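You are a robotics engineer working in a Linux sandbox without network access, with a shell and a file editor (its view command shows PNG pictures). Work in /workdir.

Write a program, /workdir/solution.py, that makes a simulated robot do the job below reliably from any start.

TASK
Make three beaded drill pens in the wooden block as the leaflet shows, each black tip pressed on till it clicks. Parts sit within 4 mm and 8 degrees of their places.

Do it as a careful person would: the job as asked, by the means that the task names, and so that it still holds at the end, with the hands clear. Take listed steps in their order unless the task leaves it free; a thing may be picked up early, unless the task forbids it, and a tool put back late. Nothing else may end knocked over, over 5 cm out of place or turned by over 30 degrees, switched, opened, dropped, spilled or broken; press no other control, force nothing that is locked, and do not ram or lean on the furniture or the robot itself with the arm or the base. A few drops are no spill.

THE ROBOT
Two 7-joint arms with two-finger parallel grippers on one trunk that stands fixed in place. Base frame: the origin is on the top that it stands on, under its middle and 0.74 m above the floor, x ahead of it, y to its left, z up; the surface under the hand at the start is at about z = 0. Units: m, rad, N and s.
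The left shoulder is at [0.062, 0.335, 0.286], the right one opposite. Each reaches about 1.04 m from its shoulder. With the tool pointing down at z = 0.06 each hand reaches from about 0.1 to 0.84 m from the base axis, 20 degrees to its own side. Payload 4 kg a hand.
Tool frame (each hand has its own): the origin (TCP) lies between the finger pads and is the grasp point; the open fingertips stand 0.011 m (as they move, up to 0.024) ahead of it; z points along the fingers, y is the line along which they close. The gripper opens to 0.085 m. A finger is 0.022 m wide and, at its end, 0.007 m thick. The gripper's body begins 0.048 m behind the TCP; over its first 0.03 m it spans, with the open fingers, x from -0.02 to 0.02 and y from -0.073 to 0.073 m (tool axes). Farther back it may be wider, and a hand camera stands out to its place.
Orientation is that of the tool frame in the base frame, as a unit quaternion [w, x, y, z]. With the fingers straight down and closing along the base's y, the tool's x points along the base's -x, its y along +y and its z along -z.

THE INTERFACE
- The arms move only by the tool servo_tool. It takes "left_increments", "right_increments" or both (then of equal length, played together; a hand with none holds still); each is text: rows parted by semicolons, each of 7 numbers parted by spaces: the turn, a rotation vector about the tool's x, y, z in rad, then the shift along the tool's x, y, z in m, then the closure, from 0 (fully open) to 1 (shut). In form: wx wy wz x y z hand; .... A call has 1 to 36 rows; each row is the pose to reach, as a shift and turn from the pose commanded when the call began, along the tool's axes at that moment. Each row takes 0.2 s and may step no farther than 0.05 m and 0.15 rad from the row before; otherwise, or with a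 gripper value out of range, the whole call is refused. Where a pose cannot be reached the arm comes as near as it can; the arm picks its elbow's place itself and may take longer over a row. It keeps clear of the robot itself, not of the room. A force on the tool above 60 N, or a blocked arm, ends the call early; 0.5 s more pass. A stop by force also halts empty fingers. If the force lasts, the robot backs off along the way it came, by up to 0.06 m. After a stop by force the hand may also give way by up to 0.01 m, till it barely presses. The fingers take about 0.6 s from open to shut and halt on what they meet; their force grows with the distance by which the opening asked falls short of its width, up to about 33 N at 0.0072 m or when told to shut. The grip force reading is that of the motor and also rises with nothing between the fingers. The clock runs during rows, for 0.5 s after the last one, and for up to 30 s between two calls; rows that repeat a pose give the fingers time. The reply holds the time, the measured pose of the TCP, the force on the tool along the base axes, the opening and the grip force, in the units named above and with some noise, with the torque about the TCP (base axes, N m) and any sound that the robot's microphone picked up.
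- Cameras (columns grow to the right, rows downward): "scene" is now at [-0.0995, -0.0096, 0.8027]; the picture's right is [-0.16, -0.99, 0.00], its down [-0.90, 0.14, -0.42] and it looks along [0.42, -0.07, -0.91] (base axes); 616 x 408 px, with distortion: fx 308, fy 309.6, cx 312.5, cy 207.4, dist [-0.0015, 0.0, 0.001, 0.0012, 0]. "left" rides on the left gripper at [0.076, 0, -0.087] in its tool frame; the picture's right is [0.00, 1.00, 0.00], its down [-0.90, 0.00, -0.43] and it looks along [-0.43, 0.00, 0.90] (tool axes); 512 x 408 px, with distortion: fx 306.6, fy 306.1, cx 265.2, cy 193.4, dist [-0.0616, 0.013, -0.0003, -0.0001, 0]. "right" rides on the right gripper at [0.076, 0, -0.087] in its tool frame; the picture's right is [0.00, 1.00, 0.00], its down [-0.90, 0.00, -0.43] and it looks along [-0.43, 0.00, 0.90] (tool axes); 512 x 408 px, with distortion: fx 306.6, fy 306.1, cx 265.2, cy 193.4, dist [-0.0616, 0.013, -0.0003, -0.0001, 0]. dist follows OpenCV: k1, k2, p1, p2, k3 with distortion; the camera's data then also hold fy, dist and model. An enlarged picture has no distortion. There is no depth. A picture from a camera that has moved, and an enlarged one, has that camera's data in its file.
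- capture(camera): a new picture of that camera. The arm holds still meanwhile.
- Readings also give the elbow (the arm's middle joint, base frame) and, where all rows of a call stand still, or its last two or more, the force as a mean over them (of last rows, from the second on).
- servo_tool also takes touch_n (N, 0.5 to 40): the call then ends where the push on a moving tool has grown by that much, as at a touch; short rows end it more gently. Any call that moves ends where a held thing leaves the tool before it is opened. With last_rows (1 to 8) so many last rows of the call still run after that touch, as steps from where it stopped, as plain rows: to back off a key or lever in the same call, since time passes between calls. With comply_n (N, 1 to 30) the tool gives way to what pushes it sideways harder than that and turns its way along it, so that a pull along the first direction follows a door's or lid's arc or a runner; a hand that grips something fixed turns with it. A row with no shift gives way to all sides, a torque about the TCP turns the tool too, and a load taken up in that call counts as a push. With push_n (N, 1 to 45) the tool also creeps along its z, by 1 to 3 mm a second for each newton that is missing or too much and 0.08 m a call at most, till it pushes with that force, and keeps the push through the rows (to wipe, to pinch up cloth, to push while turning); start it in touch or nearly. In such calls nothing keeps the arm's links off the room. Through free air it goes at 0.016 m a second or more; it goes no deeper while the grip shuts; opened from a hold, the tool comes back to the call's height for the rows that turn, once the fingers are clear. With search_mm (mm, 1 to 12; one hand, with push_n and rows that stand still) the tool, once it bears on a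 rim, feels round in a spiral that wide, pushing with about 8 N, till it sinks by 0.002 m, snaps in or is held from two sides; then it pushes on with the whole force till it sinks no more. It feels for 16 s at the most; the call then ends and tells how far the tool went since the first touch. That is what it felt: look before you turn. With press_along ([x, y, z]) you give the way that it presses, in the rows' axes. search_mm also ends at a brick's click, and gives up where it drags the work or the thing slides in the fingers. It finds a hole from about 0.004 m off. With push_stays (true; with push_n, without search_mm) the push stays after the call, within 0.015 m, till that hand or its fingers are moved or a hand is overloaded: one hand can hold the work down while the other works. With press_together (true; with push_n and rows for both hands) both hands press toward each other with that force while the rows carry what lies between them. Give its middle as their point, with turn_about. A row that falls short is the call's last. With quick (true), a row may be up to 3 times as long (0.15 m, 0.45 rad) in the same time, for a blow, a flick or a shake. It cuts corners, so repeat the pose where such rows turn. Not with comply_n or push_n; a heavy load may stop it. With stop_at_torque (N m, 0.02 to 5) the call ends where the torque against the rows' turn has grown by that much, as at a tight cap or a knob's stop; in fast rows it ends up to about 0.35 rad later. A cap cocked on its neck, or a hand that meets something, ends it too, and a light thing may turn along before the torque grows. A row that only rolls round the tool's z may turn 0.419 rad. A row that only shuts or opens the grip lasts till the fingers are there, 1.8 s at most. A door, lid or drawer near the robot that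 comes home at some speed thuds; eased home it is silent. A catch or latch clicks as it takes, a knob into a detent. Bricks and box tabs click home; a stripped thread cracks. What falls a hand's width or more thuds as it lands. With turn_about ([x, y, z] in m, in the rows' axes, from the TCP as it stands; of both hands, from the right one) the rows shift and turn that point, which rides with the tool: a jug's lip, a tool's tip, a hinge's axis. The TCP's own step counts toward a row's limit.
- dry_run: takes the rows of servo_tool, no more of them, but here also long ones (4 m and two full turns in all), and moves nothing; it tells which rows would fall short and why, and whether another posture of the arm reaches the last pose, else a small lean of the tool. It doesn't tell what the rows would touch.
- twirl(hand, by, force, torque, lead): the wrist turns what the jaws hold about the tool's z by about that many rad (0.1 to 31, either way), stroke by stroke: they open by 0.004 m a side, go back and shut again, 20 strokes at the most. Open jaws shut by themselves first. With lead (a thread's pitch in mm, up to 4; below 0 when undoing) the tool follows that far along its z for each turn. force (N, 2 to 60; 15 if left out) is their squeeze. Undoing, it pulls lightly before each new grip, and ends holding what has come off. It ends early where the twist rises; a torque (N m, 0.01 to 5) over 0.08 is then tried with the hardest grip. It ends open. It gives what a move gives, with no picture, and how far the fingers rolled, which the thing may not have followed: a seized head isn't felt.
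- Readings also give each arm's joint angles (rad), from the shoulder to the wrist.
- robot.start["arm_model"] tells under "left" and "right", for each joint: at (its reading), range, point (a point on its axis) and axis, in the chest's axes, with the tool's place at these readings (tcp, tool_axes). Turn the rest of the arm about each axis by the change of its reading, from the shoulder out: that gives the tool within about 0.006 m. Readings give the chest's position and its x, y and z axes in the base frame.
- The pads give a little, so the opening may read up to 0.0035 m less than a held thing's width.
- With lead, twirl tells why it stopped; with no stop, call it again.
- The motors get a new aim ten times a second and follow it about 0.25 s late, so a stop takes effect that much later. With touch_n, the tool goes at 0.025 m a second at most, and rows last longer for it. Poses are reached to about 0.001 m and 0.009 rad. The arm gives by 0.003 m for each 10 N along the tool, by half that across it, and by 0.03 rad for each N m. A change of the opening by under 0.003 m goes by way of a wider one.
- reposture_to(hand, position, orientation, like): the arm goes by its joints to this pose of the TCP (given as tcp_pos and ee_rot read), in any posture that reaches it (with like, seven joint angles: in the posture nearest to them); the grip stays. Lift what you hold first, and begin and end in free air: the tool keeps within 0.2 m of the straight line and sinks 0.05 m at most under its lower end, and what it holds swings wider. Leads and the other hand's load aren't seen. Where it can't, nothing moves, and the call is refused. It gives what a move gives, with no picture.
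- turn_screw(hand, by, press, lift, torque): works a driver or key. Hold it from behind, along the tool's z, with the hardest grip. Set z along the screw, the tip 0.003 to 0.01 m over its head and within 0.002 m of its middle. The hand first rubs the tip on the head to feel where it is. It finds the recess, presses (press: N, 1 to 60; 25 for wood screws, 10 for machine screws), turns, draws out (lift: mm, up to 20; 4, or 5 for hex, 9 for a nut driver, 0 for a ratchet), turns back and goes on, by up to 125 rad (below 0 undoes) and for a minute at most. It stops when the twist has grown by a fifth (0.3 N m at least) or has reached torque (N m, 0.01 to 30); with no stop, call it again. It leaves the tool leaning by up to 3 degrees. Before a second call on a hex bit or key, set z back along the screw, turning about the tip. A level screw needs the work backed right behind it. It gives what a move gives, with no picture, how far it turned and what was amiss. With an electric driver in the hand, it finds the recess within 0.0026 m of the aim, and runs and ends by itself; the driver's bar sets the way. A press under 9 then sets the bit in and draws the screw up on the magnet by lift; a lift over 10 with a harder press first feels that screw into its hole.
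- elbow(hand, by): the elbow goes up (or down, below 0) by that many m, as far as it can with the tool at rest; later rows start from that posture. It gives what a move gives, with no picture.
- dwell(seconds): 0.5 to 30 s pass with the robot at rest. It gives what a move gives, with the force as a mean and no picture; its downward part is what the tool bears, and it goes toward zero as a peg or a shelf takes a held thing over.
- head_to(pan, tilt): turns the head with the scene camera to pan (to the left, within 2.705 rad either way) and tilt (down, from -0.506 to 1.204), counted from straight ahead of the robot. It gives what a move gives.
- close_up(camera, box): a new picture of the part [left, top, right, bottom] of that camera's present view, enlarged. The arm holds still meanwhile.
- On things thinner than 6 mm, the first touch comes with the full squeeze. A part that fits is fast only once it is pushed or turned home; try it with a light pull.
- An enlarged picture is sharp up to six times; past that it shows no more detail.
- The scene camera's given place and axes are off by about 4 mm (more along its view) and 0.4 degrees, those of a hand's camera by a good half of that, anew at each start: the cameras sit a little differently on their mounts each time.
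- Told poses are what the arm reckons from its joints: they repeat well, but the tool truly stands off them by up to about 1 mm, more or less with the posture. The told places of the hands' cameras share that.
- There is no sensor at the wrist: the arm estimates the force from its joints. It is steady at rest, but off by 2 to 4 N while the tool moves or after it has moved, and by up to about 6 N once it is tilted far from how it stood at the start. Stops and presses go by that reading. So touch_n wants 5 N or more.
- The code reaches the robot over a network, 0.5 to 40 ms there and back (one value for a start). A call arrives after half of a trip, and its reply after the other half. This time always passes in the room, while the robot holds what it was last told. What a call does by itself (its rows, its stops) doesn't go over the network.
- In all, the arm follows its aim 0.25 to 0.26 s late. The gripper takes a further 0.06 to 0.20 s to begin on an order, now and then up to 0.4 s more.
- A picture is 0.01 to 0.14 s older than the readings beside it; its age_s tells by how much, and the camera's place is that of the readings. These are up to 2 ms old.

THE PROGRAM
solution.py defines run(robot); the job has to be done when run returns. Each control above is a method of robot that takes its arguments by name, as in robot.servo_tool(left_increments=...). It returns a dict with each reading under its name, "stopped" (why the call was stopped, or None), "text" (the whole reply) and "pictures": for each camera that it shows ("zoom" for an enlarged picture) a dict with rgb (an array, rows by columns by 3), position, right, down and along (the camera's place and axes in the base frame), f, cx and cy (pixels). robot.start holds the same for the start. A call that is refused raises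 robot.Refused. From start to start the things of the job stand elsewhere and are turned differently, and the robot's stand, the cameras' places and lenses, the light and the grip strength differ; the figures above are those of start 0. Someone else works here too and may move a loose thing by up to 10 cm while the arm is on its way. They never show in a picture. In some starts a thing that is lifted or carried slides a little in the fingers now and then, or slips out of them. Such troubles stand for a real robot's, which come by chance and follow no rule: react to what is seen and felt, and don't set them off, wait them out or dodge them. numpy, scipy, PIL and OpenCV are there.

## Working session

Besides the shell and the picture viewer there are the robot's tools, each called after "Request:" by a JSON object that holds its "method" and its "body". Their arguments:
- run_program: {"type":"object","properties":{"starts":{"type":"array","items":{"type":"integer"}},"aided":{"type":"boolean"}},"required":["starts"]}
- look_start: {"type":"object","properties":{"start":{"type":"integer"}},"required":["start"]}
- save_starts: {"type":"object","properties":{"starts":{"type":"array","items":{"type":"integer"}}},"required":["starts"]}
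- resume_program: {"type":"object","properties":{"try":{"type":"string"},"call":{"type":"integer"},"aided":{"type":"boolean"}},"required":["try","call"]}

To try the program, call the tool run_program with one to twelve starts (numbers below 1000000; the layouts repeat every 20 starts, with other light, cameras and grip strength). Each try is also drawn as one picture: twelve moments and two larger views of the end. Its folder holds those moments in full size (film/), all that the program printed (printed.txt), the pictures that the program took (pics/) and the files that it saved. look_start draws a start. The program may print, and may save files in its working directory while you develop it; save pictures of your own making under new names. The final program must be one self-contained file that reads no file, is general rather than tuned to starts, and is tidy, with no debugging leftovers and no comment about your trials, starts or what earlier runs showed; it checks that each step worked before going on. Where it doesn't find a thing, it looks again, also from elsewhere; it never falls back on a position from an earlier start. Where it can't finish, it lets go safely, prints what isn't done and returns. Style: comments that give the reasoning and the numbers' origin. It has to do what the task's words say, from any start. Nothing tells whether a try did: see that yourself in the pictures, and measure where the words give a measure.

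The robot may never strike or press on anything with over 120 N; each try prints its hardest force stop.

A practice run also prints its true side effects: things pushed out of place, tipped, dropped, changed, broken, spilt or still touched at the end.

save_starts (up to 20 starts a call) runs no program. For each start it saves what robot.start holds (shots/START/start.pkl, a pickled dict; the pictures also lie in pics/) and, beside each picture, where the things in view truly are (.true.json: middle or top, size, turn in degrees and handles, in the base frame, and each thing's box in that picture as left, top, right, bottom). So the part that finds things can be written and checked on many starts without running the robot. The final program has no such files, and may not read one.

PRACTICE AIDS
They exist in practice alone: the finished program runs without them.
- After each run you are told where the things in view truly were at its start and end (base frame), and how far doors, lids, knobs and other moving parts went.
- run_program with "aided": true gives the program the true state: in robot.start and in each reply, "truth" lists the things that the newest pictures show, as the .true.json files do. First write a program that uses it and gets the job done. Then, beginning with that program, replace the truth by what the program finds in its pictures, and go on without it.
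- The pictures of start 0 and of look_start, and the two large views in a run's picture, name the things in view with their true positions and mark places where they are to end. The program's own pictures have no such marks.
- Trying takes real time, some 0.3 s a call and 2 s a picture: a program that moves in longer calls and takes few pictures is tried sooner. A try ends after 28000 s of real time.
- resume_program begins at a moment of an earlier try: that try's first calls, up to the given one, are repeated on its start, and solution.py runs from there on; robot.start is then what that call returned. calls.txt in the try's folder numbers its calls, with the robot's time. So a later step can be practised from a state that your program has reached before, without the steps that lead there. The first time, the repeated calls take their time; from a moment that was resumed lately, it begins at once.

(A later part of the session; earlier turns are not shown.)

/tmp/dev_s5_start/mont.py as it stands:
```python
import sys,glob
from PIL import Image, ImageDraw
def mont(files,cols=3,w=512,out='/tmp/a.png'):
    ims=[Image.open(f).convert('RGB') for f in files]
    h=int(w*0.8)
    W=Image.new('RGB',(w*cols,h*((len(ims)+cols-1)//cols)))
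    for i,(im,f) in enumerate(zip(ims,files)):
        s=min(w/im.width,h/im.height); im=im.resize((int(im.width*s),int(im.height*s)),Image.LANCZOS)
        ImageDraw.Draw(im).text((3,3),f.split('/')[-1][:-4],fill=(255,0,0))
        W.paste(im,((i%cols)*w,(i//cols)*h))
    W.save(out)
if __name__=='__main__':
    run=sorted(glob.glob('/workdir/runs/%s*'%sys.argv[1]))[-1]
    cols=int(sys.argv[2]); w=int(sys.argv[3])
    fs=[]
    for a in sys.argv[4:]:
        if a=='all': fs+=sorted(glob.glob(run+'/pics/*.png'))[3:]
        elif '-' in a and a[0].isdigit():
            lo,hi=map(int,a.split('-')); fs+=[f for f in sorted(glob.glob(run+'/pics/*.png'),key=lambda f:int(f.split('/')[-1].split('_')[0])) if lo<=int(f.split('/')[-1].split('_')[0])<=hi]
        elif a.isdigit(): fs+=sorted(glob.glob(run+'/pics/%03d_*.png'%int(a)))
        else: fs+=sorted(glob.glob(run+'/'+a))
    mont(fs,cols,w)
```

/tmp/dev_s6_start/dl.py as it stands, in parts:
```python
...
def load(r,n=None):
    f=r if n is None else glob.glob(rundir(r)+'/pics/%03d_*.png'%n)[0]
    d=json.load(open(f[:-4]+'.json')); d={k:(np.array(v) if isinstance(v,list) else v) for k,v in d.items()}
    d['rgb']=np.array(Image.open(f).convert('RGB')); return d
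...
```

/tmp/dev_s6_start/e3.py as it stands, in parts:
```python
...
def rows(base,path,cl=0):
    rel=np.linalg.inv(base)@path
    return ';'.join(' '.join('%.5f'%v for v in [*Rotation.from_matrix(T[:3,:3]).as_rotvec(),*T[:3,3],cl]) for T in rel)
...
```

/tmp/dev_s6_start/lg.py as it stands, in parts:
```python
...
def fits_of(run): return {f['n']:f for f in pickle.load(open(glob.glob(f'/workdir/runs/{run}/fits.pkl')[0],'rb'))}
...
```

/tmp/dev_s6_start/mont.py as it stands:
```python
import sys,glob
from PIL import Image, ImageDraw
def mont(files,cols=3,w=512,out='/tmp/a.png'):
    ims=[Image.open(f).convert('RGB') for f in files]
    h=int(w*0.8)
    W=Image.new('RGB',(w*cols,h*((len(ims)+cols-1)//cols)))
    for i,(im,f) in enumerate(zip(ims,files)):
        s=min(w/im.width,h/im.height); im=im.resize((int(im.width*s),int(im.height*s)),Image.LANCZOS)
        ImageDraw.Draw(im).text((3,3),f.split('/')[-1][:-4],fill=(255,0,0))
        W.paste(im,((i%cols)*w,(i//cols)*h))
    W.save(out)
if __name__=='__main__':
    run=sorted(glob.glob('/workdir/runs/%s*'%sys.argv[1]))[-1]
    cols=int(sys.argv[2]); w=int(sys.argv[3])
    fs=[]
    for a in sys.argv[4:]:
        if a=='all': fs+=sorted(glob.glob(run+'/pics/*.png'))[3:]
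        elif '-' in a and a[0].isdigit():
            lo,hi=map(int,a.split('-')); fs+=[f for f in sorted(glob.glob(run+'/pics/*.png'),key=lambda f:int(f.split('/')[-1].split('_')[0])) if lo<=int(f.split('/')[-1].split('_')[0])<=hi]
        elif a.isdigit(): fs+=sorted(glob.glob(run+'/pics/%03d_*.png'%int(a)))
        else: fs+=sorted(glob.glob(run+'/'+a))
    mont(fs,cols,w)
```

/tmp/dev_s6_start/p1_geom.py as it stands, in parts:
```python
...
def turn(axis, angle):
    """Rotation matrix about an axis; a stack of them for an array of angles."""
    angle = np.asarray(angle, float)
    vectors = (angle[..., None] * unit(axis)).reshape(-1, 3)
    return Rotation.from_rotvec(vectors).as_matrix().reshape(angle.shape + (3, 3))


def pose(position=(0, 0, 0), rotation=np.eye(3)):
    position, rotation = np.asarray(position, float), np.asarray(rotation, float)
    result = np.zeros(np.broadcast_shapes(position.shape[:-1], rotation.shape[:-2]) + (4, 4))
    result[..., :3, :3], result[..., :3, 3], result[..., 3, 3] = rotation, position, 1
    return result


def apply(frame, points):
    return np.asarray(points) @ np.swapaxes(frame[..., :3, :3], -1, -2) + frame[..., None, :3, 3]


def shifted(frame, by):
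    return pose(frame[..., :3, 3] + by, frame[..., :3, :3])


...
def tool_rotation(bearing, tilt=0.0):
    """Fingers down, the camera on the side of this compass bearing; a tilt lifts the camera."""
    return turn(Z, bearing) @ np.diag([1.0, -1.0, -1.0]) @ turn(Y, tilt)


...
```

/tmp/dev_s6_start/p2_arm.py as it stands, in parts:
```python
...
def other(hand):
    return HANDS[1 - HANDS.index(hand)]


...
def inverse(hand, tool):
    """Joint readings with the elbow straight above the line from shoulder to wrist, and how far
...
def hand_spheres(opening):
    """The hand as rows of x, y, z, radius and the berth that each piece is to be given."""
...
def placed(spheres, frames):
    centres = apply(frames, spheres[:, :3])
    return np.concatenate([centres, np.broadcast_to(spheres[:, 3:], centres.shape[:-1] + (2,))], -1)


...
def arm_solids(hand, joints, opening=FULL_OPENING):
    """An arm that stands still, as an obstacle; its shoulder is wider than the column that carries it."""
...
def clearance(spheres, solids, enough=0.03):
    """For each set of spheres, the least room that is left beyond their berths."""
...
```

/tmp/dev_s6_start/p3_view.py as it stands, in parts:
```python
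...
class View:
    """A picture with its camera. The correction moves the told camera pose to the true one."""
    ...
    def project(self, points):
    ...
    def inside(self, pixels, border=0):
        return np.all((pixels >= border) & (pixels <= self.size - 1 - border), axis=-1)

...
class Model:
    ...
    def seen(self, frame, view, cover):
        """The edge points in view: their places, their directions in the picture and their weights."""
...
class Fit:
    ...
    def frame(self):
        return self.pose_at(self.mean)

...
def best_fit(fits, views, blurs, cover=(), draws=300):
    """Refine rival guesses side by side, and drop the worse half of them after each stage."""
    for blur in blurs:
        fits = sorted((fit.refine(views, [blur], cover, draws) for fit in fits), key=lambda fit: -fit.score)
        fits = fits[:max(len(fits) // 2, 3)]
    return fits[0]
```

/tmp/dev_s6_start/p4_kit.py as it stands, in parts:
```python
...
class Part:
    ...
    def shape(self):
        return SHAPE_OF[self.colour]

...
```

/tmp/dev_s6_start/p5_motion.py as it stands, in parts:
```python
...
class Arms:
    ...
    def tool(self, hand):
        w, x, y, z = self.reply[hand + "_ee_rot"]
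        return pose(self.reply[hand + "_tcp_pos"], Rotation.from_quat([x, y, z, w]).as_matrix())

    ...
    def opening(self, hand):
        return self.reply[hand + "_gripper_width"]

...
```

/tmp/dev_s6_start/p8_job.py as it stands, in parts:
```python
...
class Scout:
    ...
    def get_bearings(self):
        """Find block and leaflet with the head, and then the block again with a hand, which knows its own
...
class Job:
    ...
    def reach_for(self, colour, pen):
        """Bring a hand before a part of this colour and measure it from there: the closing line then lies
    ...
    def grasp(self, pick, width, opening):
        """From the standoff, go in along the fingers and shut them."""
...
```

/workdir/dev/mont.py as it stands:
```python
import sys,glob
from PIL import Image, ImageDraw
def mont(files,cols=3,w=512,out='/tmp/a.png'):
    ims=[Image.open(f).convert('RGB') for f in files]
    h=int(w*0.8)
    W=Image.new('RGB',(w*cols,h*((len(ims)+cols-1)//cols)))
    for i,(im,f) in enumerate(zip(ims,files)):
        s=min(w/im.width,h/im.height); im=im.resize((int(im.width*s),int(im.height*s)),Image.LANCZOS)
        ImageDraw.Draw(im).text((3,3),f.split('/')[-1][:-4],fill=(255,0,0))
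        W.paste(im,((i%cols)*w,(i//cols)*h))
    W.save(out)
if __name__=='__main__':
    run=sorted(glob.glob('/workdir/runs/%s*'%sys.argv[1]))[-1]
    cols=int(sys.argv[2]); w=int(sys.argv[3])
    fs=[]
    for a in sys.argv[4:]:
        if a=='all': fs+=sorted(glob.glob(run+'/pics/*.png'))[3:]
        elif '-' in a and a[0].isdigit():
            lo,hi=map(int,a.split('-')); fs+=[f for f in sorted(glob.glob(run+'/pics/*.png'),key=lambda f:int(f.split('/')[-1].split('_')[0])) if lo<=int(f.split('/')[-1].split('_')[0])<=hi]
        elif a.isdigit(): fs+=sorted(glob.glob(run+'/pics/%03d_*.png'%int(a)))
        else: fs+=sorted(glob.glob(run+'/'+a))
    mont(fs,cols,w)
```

```bash
cd /workdir && awk '$1>285 && $1<372' runs/016_start24/trace.txt | cut -c1-200; echo; awk '$1>660 && $1<740' runs/016_start27/trace.txt | cut -c1-200; echo;  awk '$1>690' runs/016_start29/trace.txt | cut -c1-200
```

```text
 288.1    fit#29 inspect grip n=1 score 0.39 mm [-9.   1.8 -0. ] deg [-0. -0.  0.]
 288.1    fit#30 inspect grip n=7 score 0.19 mm [ 0.9 -6.4 -5.3] deg [29.3 -0.5  0. ]
 288.1    fit#31 inspect grip n=12 score 0.54 mm [ 3.4 -4.7 -8.4] deg [-15.   55.4 -10. ]
 288.1 inspect True lil[474, 293, 18]L:1.00 slope 82 
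 288.1 plan_for lil[474, 293, 18]L:1.00 -> left cost 1.3 tilt 3 w18  
 288.1 reach_for left cost 1.3 tilt 3 w18  
 295.9 grasp w 17.5 N 27 
 302.3 carry tilt 5 
 302.3    fit#32 measure_hold grip n=1 score 0.56 mm [ 0.9 -0.3  2.2] deg [0.3 0.9 0. ]
 302.3    fit#33 measure_pen other n=1 score 0.65 mm [-0.5  0.2 -0. ] deg [ 0.5 -0.3 -0. ]
 312.9    call 210 servo_tool l {'touch_n': 8} stop: stopped in row 11 (left hand): the force on the tool changed by as much as was asked; the commanded pose now lies on the row's line, as far along a
 312.9 lower short 27.6 
 316.8    fit#34 look_on_pen grip n=1 score 0.15 mm [ 0.2  0.  -0.4] deg [ 0.1  0.5 -0. ]
 316.8    fit#35 look_on_pen grip n=29 score 0.17 mm [-0.2 -0.6 -2.9] deg [ 0.5 -0.5 -0. ]
 316.8 look_on_pen None 
 316.8 !! TROUBLE in put_on_pen - the lilac grip isn't on its pen (call 215)
 324.9    fit#36 survey board n=1 score 0.77 mm [-0.1 -0.3  0. ] deg [-0. -0. -0.]
 324.9    fit#37 survey block n=1 score 0.82 mm [-0.1  0.1  0. ] deg [-0.   0.   0.1]
 324.9 notice lil[300,13,66]:0.64 bla[411,-107,21]:0.57 bla[347,-137,21]:0.57 red[385,-242,16]:0.43 yel[292,-245,16]:0.43 bla[198,-37,12]:0.42 pin[459,-161,15]:0.41 ora[471,243,16]:0.41 gre[447,-319,8
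 324.9 plan_for lil[300, 13, 66]:0.64 -> right cost 1.3 tilt 0 w18  
 342.1    fit#38 inspect grip n=1 score 0.77 mm [-0.6  0.3  0. ] deg [-0. -0. -0.]
 342.1 inspect True lil[300, 13, 66]:1.00 
 342.1 reach_for right cost 0.9 tilt 0 w18  
 348.7 grasp w 18.1 N 33 
 353.4 carry tilt 0 
 353.4    fit#39 measure_hold grip n=1 score 0.75 mm [ 0.4 -0.5 -0.1] deg [ 1.4  0.2 -0. ]
 353.4    fit#40 measure_pen other n=1 score 0.57 mm [-0.   0.4  0. ] deg [ 0.1  0.1 -0. ]
 365.5 lower short 1.0 
 368.6    fit#41 look_on_pen grip n=1 score 0.75 mm [ 0.5 -0.   0.3] deg [ 0.5 -0.4 -0. ]
 368.6 look_on_pen rise 0.3 yaw 0.0 
 368.6 add ===== pen 2 lilac True (call 257) [15s cpu]
 368.6 plan_for red[385, -242, 16]:0.43 -> right cost 2.0 tilt 0 w16  

 662.9 lower short 0.9 
 666.3 plan_for bla[404, -55, 15]L:0.50 -> left cost 8.4 tilt 35 w14 LAY 
 673.9    fit#84 inspect tip n=8 score 0.21 mm [ 3.7  4.6 -0. ] deg [ 0.  -0.   2.8]
 673.9    fit#85 inspect tip n=48 score 0.71 mm [-0.3  1.  -0.9] deg [16.6 -1.  10.7]
 673.9 inspect True bla[403, -54, 16]L:1.00 slope 1 
 673.9 reach_for left cost 7.9 tilt 34 w14 LAY 
 681.1 grasp w 13.6 N 28 
 686.8    call 521 servo_tool l {} stop: stopped in row 19 (left hand): the held thing left the tool; the commanded pose is now the measured one z 61.4 F [ 2.3 -3.4 -1.4] w 5.6
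 686.8 !! TROUBLE in carry - the left arm didn't arrive: stopped in row 19 (left hand): the held thing left the tool; the commanded pose is now the measured one (call 521)
 694.8    fit#86 survey board n=1 score 0.80 mm [-0.   0.1 -0. ] deg [ 0. -0.  0.]
 694.8    fit#87 survey block n=1 score 0.84 mm [-0.2  0.1 -0. ] deg [0.  0.  0.1]
 694.8 notice bla[243,8,21]:0.58 bla[431,-49,16]L:0.52 [3s cpu]
 694.8 plan_for bla[243, 8, 21]:0.58 -> right cost 3.2 tilt 0 w14  
 708.3    fit#88 inspect tip n=8 score 0.70 mm [ 0.8  1.6 -0. ] deg [-0.   0.   0.9]
 708.3 inspect True bla[243, 9, 21]:1.00 
 708.3 reach_for right cost 2.9 tilt 0 w14  
 716.0 grasp w 13.6 N 26 
 723.5 carry tilt 0 
 723.5    fit#89 measure_hold tip n=1 score 0.60 mm [ 0.7 -0.4 -0.5] deg [-0.3 -0.6  0.5]
 723.5    fit#90 measure_pen other n=1 score 0.60 mm [0.8 0.4 0.4] deg [ 0.4 -0.1 -0. ]
 728.8    call 555 servo_tool r {'touch_n': 8} stop: None z 163.8 F [-1.4  0.6  6.7] w 13.6
 728.8 lower short 4.0 
 731.7    call 559 servo_tool r {} stop: None z 159.4 F [-0.8 -1.2  7.2] w 13.6 heard: snap
 731.7 press True F [-0.8 -1.2  7.2] z 159.4 
 735.4    fit#91 look_on_pen tip n=1 score 0.77 mm [ 0.2 -0.1  0.7] deg [-0.1  0.1 -0.6]
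 735.4 look_on_pen rise 0.7 yaw -0.6 
 735.4 add ===== pen 1 black True (call 563) [19s cpu]
 735.4 plan_for bla[431, -49, 16]L:0.52 -> right cost 2.6 tilt 5 w14 LAY [8s cpu]

 691.8 look_at right [ 14.7 124.5  15.8] 
 691.8 notice bla[413,-364,21]:0.57 bla[253,-179,21]:0.50 bla[162,-335,12]:0.49 
 698.9 look_at right [434.7 -55.5  15.8] 
 698.9 notice bla[413,-364,21]:0.57 bla[253,-179,21]:0.50 bla[162,-335,12]:0.49 whi[488,-25,8]:0.41 
 698.9 plan_for whi[488, -25, 8]:0.41 -> right cost 1.5 tilt 0 w16  
 702.5    fit#80 inspect tall n=2 score 0.64 mm [ 0.2 -0.6 -0. ] deg [ -0.    0.  -10.7]
 702.5 inspect True whi[489, -25, 7]:1.00 
 702.5 reach_for right cost 1.8 tilt 0 w16  [21s cpu]
 709.4 grasp w 16.4 N 17 
 714.7 carry tilt 1 
 714.7    fit#81 measure_hold tall n=1 score 0.59 mm [-0.1  0.  -0.4] deg [0.3 0.7 0.6]
 714.7    fit#82 measure_pen other n=1 score 0.52 mm [0.2 0.6 0.2] deg [-0.3  0.1 -0. ]
 721.5 lower short 0.9 
 725.2    fit#83 look_on_pen tall n=1 score 0.76 mm [ 0.5 -0.6  0.8] deg [-0.  -0.   4.2]
 725.2 look_on_pen rise 0.8 yaw 4.2 
 725.2 add ===== pen 2 white True (call 538) [21s cpu]
 725.2 plan_for bla[413, -364, 21]:0.57 -> right cost 2.1 tilt 0 w14  
 731.3    fit#84 inspect tip n=8 score 0.55 mm [-0.8  1.2 -0. ] deg [-0.  -0.  -5.3]
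 731.3    fit#85 inspect tip n=48 score 0.26 mm [ 0.4  0.1 -1.4] deg [-13.1  -0.8  -6.2]
 731.3    fit#86 inspect tip n=48 score 0.45 mm [ 2.  -1.7  1.1] deg [-28.1  40.1  -5.7]
 731.3    fit#87 inspect tip n=48 score 0.34 mm [ 0.5 -1.2  1.7] deg [40.5 -1.4 12.6]
 731.3 inspect True bla[412, -363, 21]:1.00 [2s cpu]
 731.3 reach_for right cost 2.2 tilt 0 w14  [5s cpu]
 740.5 grasp w 13.7 N 19 
 746.8 carry tilt 0 
 746.8    fit#88 measure_hold tip n=1 score 0.56 mm [ 0.7  0.2 -0.3] deg [-0.5 -0.5  1. ]
 746.8    fit#89 measure_pen other n=1 score 0.61 mm [-0.2  0.1  0.1] deg [ 0.  -0.1 -0. ]
 752.1    call 561 servo_tool r {'touch_n': 8} stop: None z 163.7 F [1.5 3.9 6.2] w 13.7
 752.1 lower short 4.1 
 755.0    call 565 servo_tool r {} stop: None z 159.2 F [1.1 1.9 6.3] w 13.7 heard: snap
 755.0 press True F [1.1 1.9 6.3] z 159.2 
 758.8    fit#90 look_on_pen tip n=1 score 0.54 mm [0.1 0.1 0.8] deg [-0.2 -0.1  3.6]
 758.8 look_on_pen rise 0.8 yaw 3.6 
 758.8 add ===== pen 0 black True (call 569) [5s cpu]
 758.8 plan_for bla[253, -179, 21]:0.50 -> left cost 2.3 tilt 0 w14  
 771.6    fit#91 inspect tip n=8 score 0.68 mm [-0.1  0.9 -0. ] deg [ 0.   0.  17.1]
 771.6 inspect True bla[253, -178, 21]:1.00 
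 771.6 reach_for left cost 2.0 tilt 0 w14  [2s cpu]
 777.5 grasp w 13.7 N 15 
 784.8 carry tilt 0 
 784.8    fit#92 measure_hold tip n=1 score 0.71 mm [1.3 0.4 0.4] deg [-0.  -0.6 -0.4]
 784.8    fit#93 measure_pen other n=1 score 0.52 mm [ 0.   0.6 -0. ] deg [ 0.2 -0.   0. ]
 790.5    call 591 servo_tool l {'touch_n': 8} stop: stopped in row 7 (left hand): the force on the tool changed by as much as was asked; the commanded pose now lies on the row's line, as far along as
 790.5 lower short 4.9 
 794.1    call 596 servo_tool l {} stop: None z 159.1 F [ 0.7 -2.8  8.6] w 13.7 heard: snap
 794.1 press True F [ 0.7 -2.8  8.6] z 159.1 
 797.9    fit#94 look_on_pen tip n=1 score 0.76 mm [0.2 0.3 1.6] deg [-0.3 -0.3  0.1]
 797.9 look_on_pen rise 1.6 yaw 0.1 
 797.9 add ===== pen 1 black True (call 600) [3s cpu]
 797.9 plan_for bla[162, -335, 12]:0.49 -> left cost 3.1 tilt 15 w14  
 802.8    fit#95 inspect tip n=8 score 0.74 mm [-0.   0.4  0. ] deg [ -0.  -0. -11.]
 802.8 inspect True bla[162, -334, 12]:1.00 
 802.8 reach_for left cost 3.0 tilt 15 w14  
 809.3 grasp w 13.7 N 16 
 815.1 carry tilt 15 
 815.1    fit#96 measure_hold tip n=1 score 0.72 mm [ 0.7 -0.1  0.2] deg [0.3 0.  0. ]
 815.1    fit#97 measure_pen other n=1 score 0.58 mm [-0.4  1.   0.1] deg [0.3 0.  0. ]
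 821.0    call 623 servo_tool l {'touch_n': 8} stop: stopped in row 7 (left hand): the force on the tool changed by as much as was asked; the commanded pose now lies on the row's line, as far along as
 821.0 lower short 3.9 
 824.6    call 628 servo_tool l {} stop: None z 159.7 F [ 0.6 -0.2  7.7] w 13.7 heard: snap
 824.6 press True F [ 0.6 -0.2  7.7] z 159.7 
 828.4    fit#98 look_on_pen tip n=1 score 0.78 mm [0.1 0.2 0.8] deg [-0.1 -0.1 -0.2]
 828.4 look_on_pen rise 0.8 yaw -0.2 
 828.4 add ===== pen 2 black True (call 632) 
 833.1 END real 1388
```

```bash
cd /workdir && python - <<'E'
import sys; sys.path.insert(0,'dev')
from mont import mont
import glob
g=lambda r,n: glob.glob(f'runs/016_start{r}/f{n:03d}*')[0]
mont([g(24,29),g(24,31),g(24,32),g(24,33),g(24,34),g(29,84),g(29,88),g(29,90),g(27,85)],3,560)
E
```

```text
(no output)
```

View /tmp/a.png

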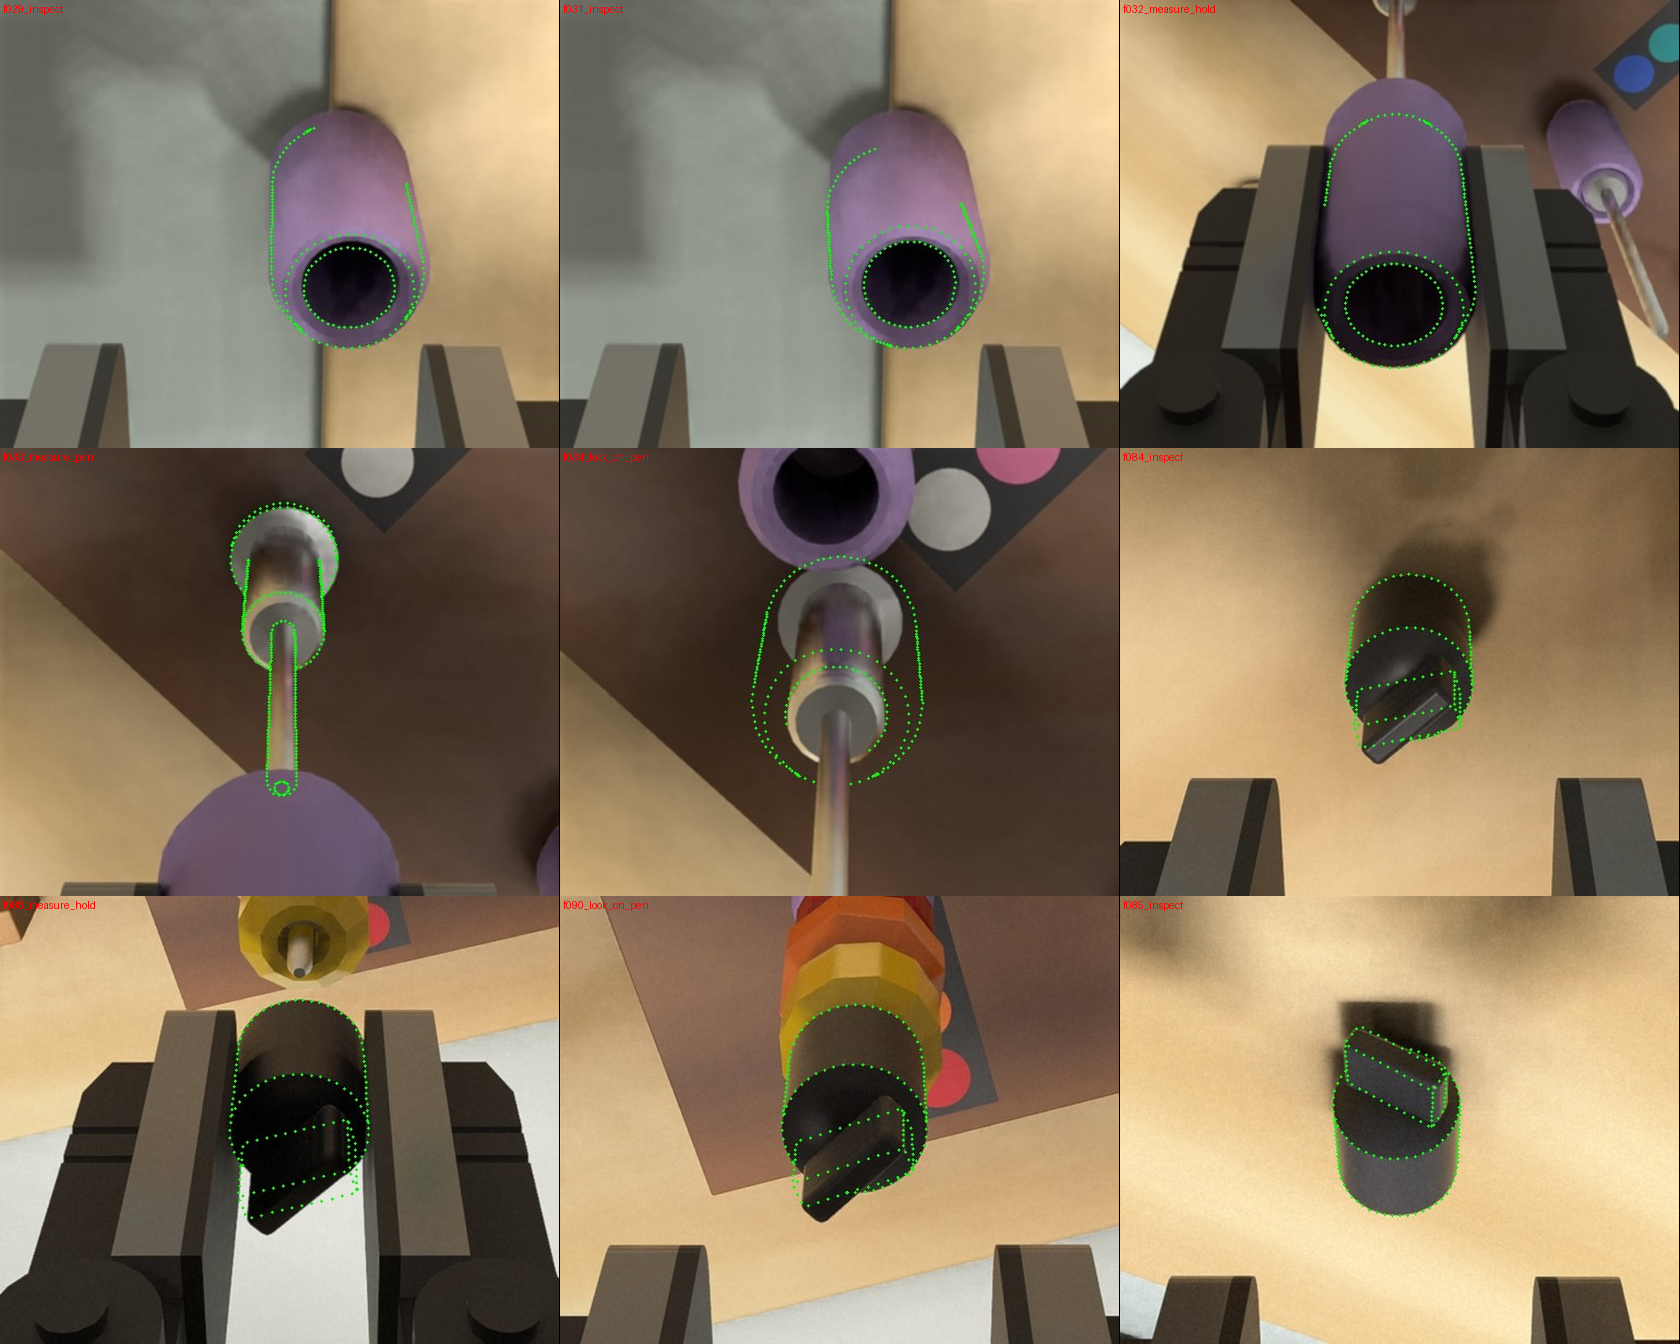

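```bash
cd /workdir
cat > /tmp/t3.py <<'E'
exec(open('/workdir/dev/lg.py').read())
import os
F=fits_of('016_start35'); f=F[61] if 61 in F else None
d='/workdir/runs/016_start35/pics'
fs=sorted(glob.glob(d+'/*_scene.png'),key=lambda s:int(os.path.basename(s).split('_')[0])); print([os.path.basename(x) for x in fs])
n0=int(os.path.basename(fs[-1]).split('_')[0])
bench=pose([0.265,0.145,0])
views=[]
for k in range(n0+1,n0+14):
    p=f'{d}/{k:03d}_zoom'
    if not os.path.exists(p+'.png'): break
    j=json.load(open(p+'.json')); j['rgb']=np.array(Image.open(p+'.png').convert('RGB')); views.append(View(j))
fit=best_fit([Fit(BENCH_MODEL,bench,[0.006,0.006,0.005,0.007,0.007,0.007])],views,(0.008,0.004,0.002,0.001)); print(fit.score)
xs,ys=np.arange(0.17,-0.11,-0.0003),np.arange(0.42,-0.42,-0.0003)
P=apply(fit.frame,np.stack([xs[:,None]+0*ys,0*xs[:,None]+ys,0.012+0*xs[:,None]+0*ys],-1).reshape(-1,3)).reshape(len(xs),len(ys),3)
out=np.zeros(P.shape[:2]+(3,),np.uint8)
for v in views:
    px=v.project(P).astype(np.float32); m=v.inside(px,2); out[m]=cv2.remap(v.rgb,px,None,cv2.INTER_CUBIC)[m]
for x in (-0.055,0,0.055):
    for y in (-0.160, -0.215, -0.270, -0.340): cv2.circle(out,(int((0.42-y)/0.0003),int((0.17-x)/0.0003)),18,(0,255,0),1)
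for x in (-0.050, 0.010, 0.070): cv2.circle(out,(int((0.42-0.36)/0.0003),int((0.17-x)/0.0003)),25,(0,255,0),1)
Image.fromarray(np.hstack([out[:,:500],out[:,1700:]])).save('/tmp/a.png')
E
OMP_NUM_THREADS=1 python /tmp/t3.py
```

```text
['000_scene.png', '016_scene.png', '266_scene.png', '502_scene.png']
0.6533512204574001
```

View /tmp/a.png

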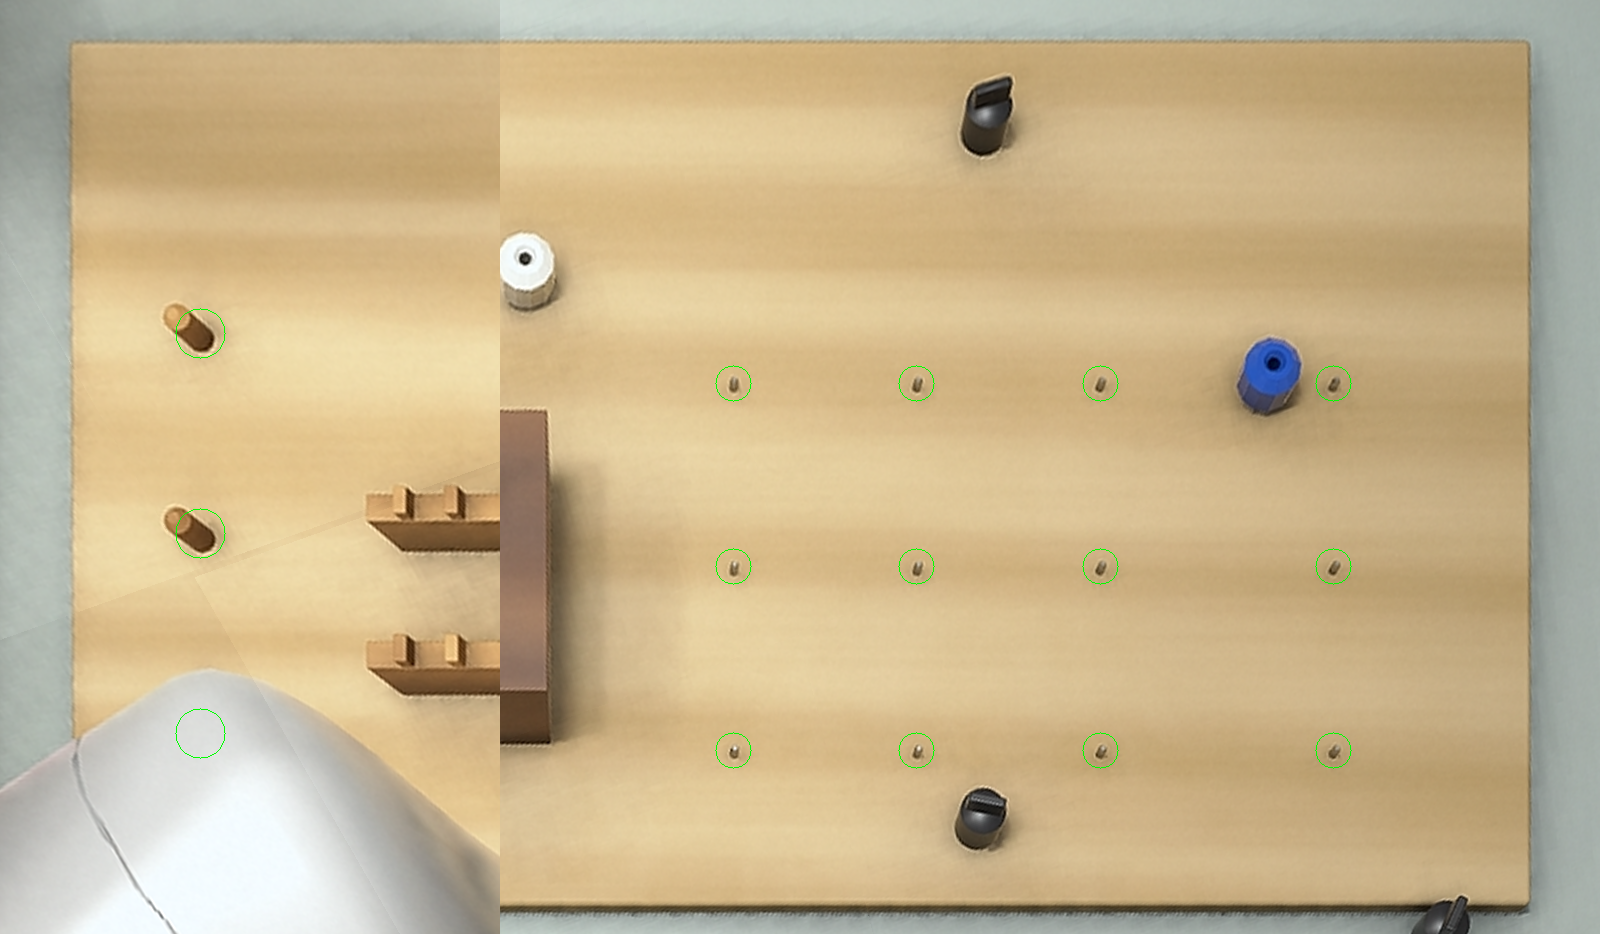

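```bash
cd /workdir && cat > /tmp/t4.py <<'E'
exec(open('/workdir/dev/off.py').read())
pins=np.array([(x,y) for x in (-0.055,0,0.055) for y in (-0.160, -0.215, -0.270, -0.340)]); pegs=np.array([(x,0.36) for x in (-0.05,0.01,0.07)])
for n in range(20):
    ts=[]
    for c in ('scene','left','right'):
        ts+=json.load(open(f'/workdir/shots/{n}/pics/000_{c}.true.json'))['things']
    b=ts[0]['centre']; F=np.array([b[0]+0.029,b[1]-0.280]); seen=set()
    for t in ts:
        c=t['name'].split()[0]
        if c not in SHAPE_OF or c=='silver' or 'tilt' not in t or tuple(t['centre']) in seen: continue
        seen.add(tuple(t['centre'])); p=np.array(t['centre'][:2])-F
        d=min(np.linalg.norm(pins-p,axis=1).min()-0.0013,np.linalg.norm(pegs-p,axis=1).min()-0.004)
        if d<SHAPE_OF[c].radius+0.002: print(n,c,t['centre'],t['tilt'],'%.1f'%(d*1000))
    print('  layout',n,len(seen),'parts', Counter(SHAPE_OF[t['name'].split()[0]].kind for t in {tuple(t['centre']):t for t in ts}.values() if t['name'].split()[0] in SHAPE_OF and 'tilt' in t and 'shirt' not in t['name'] and 'basket' not in t['name']))
E
OMP_NUM_THREADS=1 python /tmp/t4.py
```

```text
  layout 0 13 parts Counter({'bead': 9, 'barrel': 3, 'grip': 3, 'tip': 1})
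  layout 1 13 parts Counter({'bead': 9, 'barrel': 3, 'grip': 3, 'tip': 1})
  layout 2 13 parts Counter({'bead': 9, 'barrel': 3, 'grip': 3, 'tip': 1})
  layout 3 13 parts Counter({'bead': 9, 'barrel': 3, 'grip': 3, 'tip': 1})
  layout 4 13 parts Counter({'bead': 9, 'barrel': 3, 'grip': 3, 'tip': 1})
5 yellow [0.361, -0.282, 0.017] 0 10.1
  layout 5 13 parts Counter({'bead': 9, 'barrel': 3, 'grip': 3, 'tip': 1})
  layout 6 13 parts Counter({'bead': 9, 'barrel': 3, 'grip': 2, 'tip': 2})
  layout 7 13 parts Counter({'bead': 9, 'barrel': 3, 'grip': 3, 'tip': 1})
  layout 8 13 parts Counter({'bead': 9, 'barrel': 3, 'grip': 3, 'tip': 1})
  layout 9 13 parts Counter({'bead': 9, 'barrel': 3, 'grip': 3, 'tip': 1})
  layout 10 13 parts Counter({'bead': 9, 'barrel': 3, 'grip': 3, 'tip': 1})
  layout 11 13 parts Counter({'bead': 9, 'barrel': 3, 'grip': 3, 'tip': 1})
12 black [0.317, -0.024, 0.021] 0 7.9
  layout 12 13 parts Counter({'bead': 9, 'barrel': 3, 'grip': 3, 'tip': 1})
13 yellow [0.38, -0.119, 0.017] 0 8.7
  layout 13 13 parts Counter({'bead': 9, 'barrel': 3, 'grip': 2, 'tip': 2})
  layout 14 13 parts Counter({'bead': 9, 'barrel': 3, 'grip': 3, 'tip': 1})
  layout 15 13 parts Counter({'bead': 9, 'barrel': 3, 'grip': 2, 'tip': 2})
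  layout 16 12 parts Counter({'bead': 7, 'barrel': 3, 'grip': 3, 'tip': 2})
  layout 17 13 parts Counter({'bead': 9, 'barrel': 3, 'grip': 3, 'tip': 1})
  layout 18 13 parts Counter({'bead': 9, 'barrel': 3, 'grip': 3, 'tip': 1})
  layout 19 13 parts Counter({'bead': 9, 'barrel': 3, 'grip': 3, 'tip': 1})
```

```bash
cd /workdir && cat dev/b.sh dev/mk.sh; cat > dev/x_tip.py <<'E'

def run(robot):
    import pickle
    job = Job(robot); arms, scout = job.arms, job.scout
    scout.get_bearings()
    rng = np.random.default_rng(int(robot.start['left_tcp_pos'][0] * 1e4)); log = []
    for k in range(4000):
        hand = HANDS[k % 2]
        centre = [SHOULDER[other(hand)], SHOULDER[other(hand)], SHOULDER[hand], np.zeros(3)][rng.integers(4)] * [1, 1, 0]
        way = turn(Z, rng.uniform(-1.5, 1.5)) @ X
        R = tool_rotation(rng.uniform(0, 6.28), rng.uniform(-0.6, 1.2)); z = rng.uniform(0.03, 0.4)
        tools = pose(centre + z * Z + np.outer(np.arange(0.40, 0.04, -0.003), way), R)
        joints, spare = inverse(hand, tools)
        solids = TRUNK + arm_solids(other(hand), arms.joints(other(hand)), arms.opening(other(hand)))
        room = clearance(placed(hand_spheres(0.02), tools), solids, 0.2)
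        if room[0] < 0.06 or room.min() > -0.004: continue
        i = np.argmax(room < 0.06); tools, room, spare = tools[i:i + 34], room[i:i + 34], spare[i:i + 34]
        if spare.min() < 0.05 or room.min() > -0.004: continue
        arms.asked[hand] = 0.02
        mid = shifted(tools[0], 0.1 * way + max(0.3 - z, 0) * Z)
        try: text = robot.dry_run(**arms.rows(hand, np.concatenate([mid[None], tools])))['text']
        except robot.Refused as e: text = 'refused ' + str(e)
        log.append((hand, centre, tools, room, text, arms.joints(other(hand))))
        if len(log) >= 260: break
    for hand in HANDS: arms.asked[hand] = FULL_OPENING
    pickle.dump(log, open('probe.pkl', 'wb'))
    part = min((p for p in job.bench.loose if p.colour == 'black'), key=lambda p: np.linalg.norm(p.position - [0.325, -0.072, 0.02]))
    job.bench.loose = [p for p in job.bench.loose if p.colour != 'black' or p is part]
    part, plan = job.reach_for('black', 0)
    job.grasp(plan.pick, plan.width, plan.opening)
    print(job.hand, part.frame.round(4).tolist(), arms.tool(job.hand).round(4).tolist(), job.bench.frame.round(4).tolist())
E
dev/b.sh dev/p[0-8]*.py dev/x_tip.py
```

```text
#!/bin/bash
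cd /workdir; cat "$@" > solution.py; python3 -m py_compile solution.py
#!/bin/bash
cd /workdir; dev/b.sh dev/p[0-8]*.py dev/q_trace.py && python -c "import solution" && (python -m pyflakes solution.py 2>/dev/null | head)
```

Request:
{"method": "run_program", "body": {"starts": [2]}}

```text
start 2: the program ran to its end; ended at 74 s after 296 calls; force stops 0; side effects: bead placer2 is still touched; picture: runs/022_start2/film.png
truly, at the start (base frame, m): silver pen barrel middle [0.236, 0.425, 0.034], turned 90.0 degrees; lilac pen grip middle [0.387, 0.416, 0.026], turned -130.0 degrees; red bead middle [0.383, 0.078, 0.017], turned -165.0 degrees; orange bead middle [0.33, 0.043, 0.016], turned -107.0 degrees; yellow bead middle [0.227, -0.105, 0.017], turned -46.0 degrees; silver pen barrel middle [0.236, 0.365, 0.034], turned 90.0 degrees; lilac pen grip middle [0.368, 0.296, 0.026], turned -59.0 degrees; green bead middle [0.402, 0.027, 0.017], turned 16.0 degrees; teal bead middle [0.409, -0.215, 0.016], turned 97.0 degrees; blue bead middle [0.14, -0.118, 0.008], turned -138.0 degrees; silver pen barrel middle [0.236, 0.305, 0.034], turned 90.0 degrees; lilac pen grip middle [0.328, 0.403, 0.026], turned -90.0 degrees; purple bead middle [0.371, 0.191, 0.017], turned 50.0 degrees; pink bead middle [0.127, 0.271, 0.007], turned 111.0 degrees; white bead middle [0.15, 0.057, 0.008], turned 45.0 degrees; black placer tip middle [0.175, -0.27, 0.012], turned -36.0 degrees
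truly, at the end (base frame, m): silver pen barrel middle [0.236, 0.425, 0.034], turned 90.0 degrees; lilac pen grip middle [0.387, 0.416, 0.026], turned -130.0 degrees; red bead middle [0.383, 0.078, 0.017], turned -165.0 degrees; orange bead middle [0.33, 0.043, 0.016], turned -107.0 degrees; yellow bead middle [0.227, -0.105, 0.017], turned -46.0 degrees; silver pen barrel middle [0.236, 0.365, 0.034], turned 90.0 degrees; lilac pen grip middle [0.368, 0.296, 0.026], turned -59.0 degrees; green bead middle [0.402, 0.027, 0.017], turned 16.0 degrees; teal bead middle [0.409, -0.215, 0.016], turned 97.0 degrees; blue bead middle [0.14, -0.118, 0.008], turned -138.0 degrees; silver pen barrel middle [0.236, 0.305, 0.034], turned 90.0 degrees; lilac pen grip middle [0.328, 0.403, 0.026], turned -90.0 degrees; purple bead middle [0.371, 0.191, 0.017], turned 50.0 degrees; pink bead middle [0.127, 0.271, 0.007], turned 111.0 degrees; white bead middle [0.15, 0.057, 0.008], turned 45.0 degrees; black placer tip middle [0.175, -0.27, 0.012], turned -36.0 degrees
right [[0.3996, -0.9167, 0.0, 0.3253], [0.9167, 0.3996, 0.0, -0.0718], [0.0, 0.0, 1.0, 0.021], [0.0, 0.0, 0.0, 1.0]] [[0.8519, -0.5236, 0.0049, 0.3255], [-0.5236, -0.8519, 0.0028, -0.0721], [0.0028, -0.0049, -1.0, 0.0367], [0.0, 0.0, 0.0, 1.0]] [[1.0, -0.0014, 0.0, 0.2662], [0.0014, 1.0, 0.0, 0.1452], [0.0, 0.0, 1.0, -0.0006], [0.0, 0.0, 0.0, 1.0]]
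```

```bash
cd /workdir && cat > /tmp/t5.py <<'E'
exec(open('/workdir/dev/lg.py').read())
import re
L=pickle.load(open('/workdir/runs/022_start2/probe.pkl','rb')); print(len(L))
res=[]; kinds=Counter()
for hand,centre,tools,room,text,q in L:
    m=re.search(r'\(row (\d+): ([^;)]*)',text)
    who='idle' if np.allclose(centre,SHOULDER[other(hand)]*[1,1,0]) else 'own' if np.any(centre) else 'pole'
    if not m: kinds[who,text[:30]]+=1; res.append((who,'none',room.min())); continue
    k=int(m.group(1))-2; kinds[who,m.group(2),k<1]+=1
    if k>=1: res.append((who,m.group(2),room[k],hand,tools[k],q))
for k,v in kinds.items(): print(k,v)
for key in sorted({r[:2] for r in res}):
    print(key,np.sort([r[2]*1000 for r in res if r[:2]==key]).round().astype(int).tolist())
print(L[0][4]); print(L[5][4])
pickle.dump(res,open('/tmp/res.pkl','wb'))
E
OMP_NUM_THREADS=1 python /tmp/t5.py; tail -3 runs/022_start2/calls.txt
```

```text
260
('idle', 'the arm would meet the other arm', False) 72
('own', "the arm would meet the robot's body", False) 39
('pole', "the arm would meet the robot's body", False) 8
('pole', 'every row is in reach') 62
('idle', "the arm would meet the robot's body", False) 26
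('idle', 'every row is in reach') 20
('own', 'every row is in reach') 5
('pole', 'joint 6, 7 at its end (1 is at the shoulder', True) 2
('idle', 'joint 6, 7 at its end (1 is at the shoulder', True) 4
('idle', 'joint 6 at its end (1 is at the shoulder', True) 3
('idle', "the arm would meet the robot's body", True) 7
('idle', 'joint 4 at its end (1 is at the shoulder', True) 5
('idle', 'joint 7 at its end (1 is at the shoulder', True) 4
('idle', 'the arm would meet the other arm', True) 2
('idle', 'joint 4, 6 at its end (1 is at the shoulder', True) 1
('idle', 'none') [-31, -31, -31, -29, -29, -29, -24, -18, -18, -18, -18, -18, -18, -17, -15, -15, -14, -10, -6, -5]
('idle', 'the arm would meet the other arm') [-31, -31, -31, -31, -30, -30, -29, -29, -29, -25, -24, -24, -22, -21, -21, -20, -19, -19, -18, -18, -18, -17, -17, -16, -16, -16, -16, -16, -16, -16, -15, -15, -13, -13, -12, -12, -12, -11, -11, -11, -10, -10, -9, -9, -9, -9, -9, -9, -8, -8, -8, -8, -7, -7, -6, -6, -6, -5, -5, -5, -4, -4, -3, -2, -2, -2, -2, -2, 0, 0, 1, 4]
('idle', "the arm would meet the robot's body") [-29, -25, -17, -15, -15, -14, -10, -9, -9, -8, -6, -5, -5, -3, -3, -3, 0, 1, 1, 2, 2, 3, 4, 5, 7, 15]
('own', 'none') [-18, -12, -9, -9, -8]
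('own', "the arm would meet the robot's body") [-18, -18, -16, -16, -14, -13, -10, -10, -10, -9, -9, -9, -9, -9, -9, -9, -9, -8, -8, -8, -8, -7, -7, -6, -5, -5, -5, -5, -4, -3, -3, -3, -2, 1, 1, 5, 7, 7, 9]
('pole', 'none') [-39, -36, -32, -31, -31, -31, -31, -31, -31, -31, -27, -26, -23, -22, -21, -21, -20, -18, -18, -18, -18, -18, -18, -18, -18, -18, -18, -18, -17, -17, -17, -17, -16, -15, -15, -15, -15, -15, -13, -13, -13, -12, -11, -10, -10, -9, -9, -9, -9, -9, -9, -9, -9, -9, -8, -8, -7, -7, -5, -5, -4, -4]
('pole', "the arm would meet the robot's body") [-22, -18, -18, -18, -17, -17, -9, -6]
left hand would fall short: row 34, 35 (row 34: the arm would meet the other arm; short by 0.005 m and 0.0 rad; no clear posture reaches the last pose from here; it does with the tool turned by [-0.105, -0.244, 0.0] rad about the base axes)
left hand would fall short: row 25, 26, 27, 28, 29, 30, 31, 32, 33, 34, 35 (row 25: the arm would meet the robot's body; short by 0.005 m and 0.0 rad; no clear posture reaches the last pose from here)
294 72.2 s servo_tool
295 73.0 s servo_tool
296 74.1 s servo_tool
```

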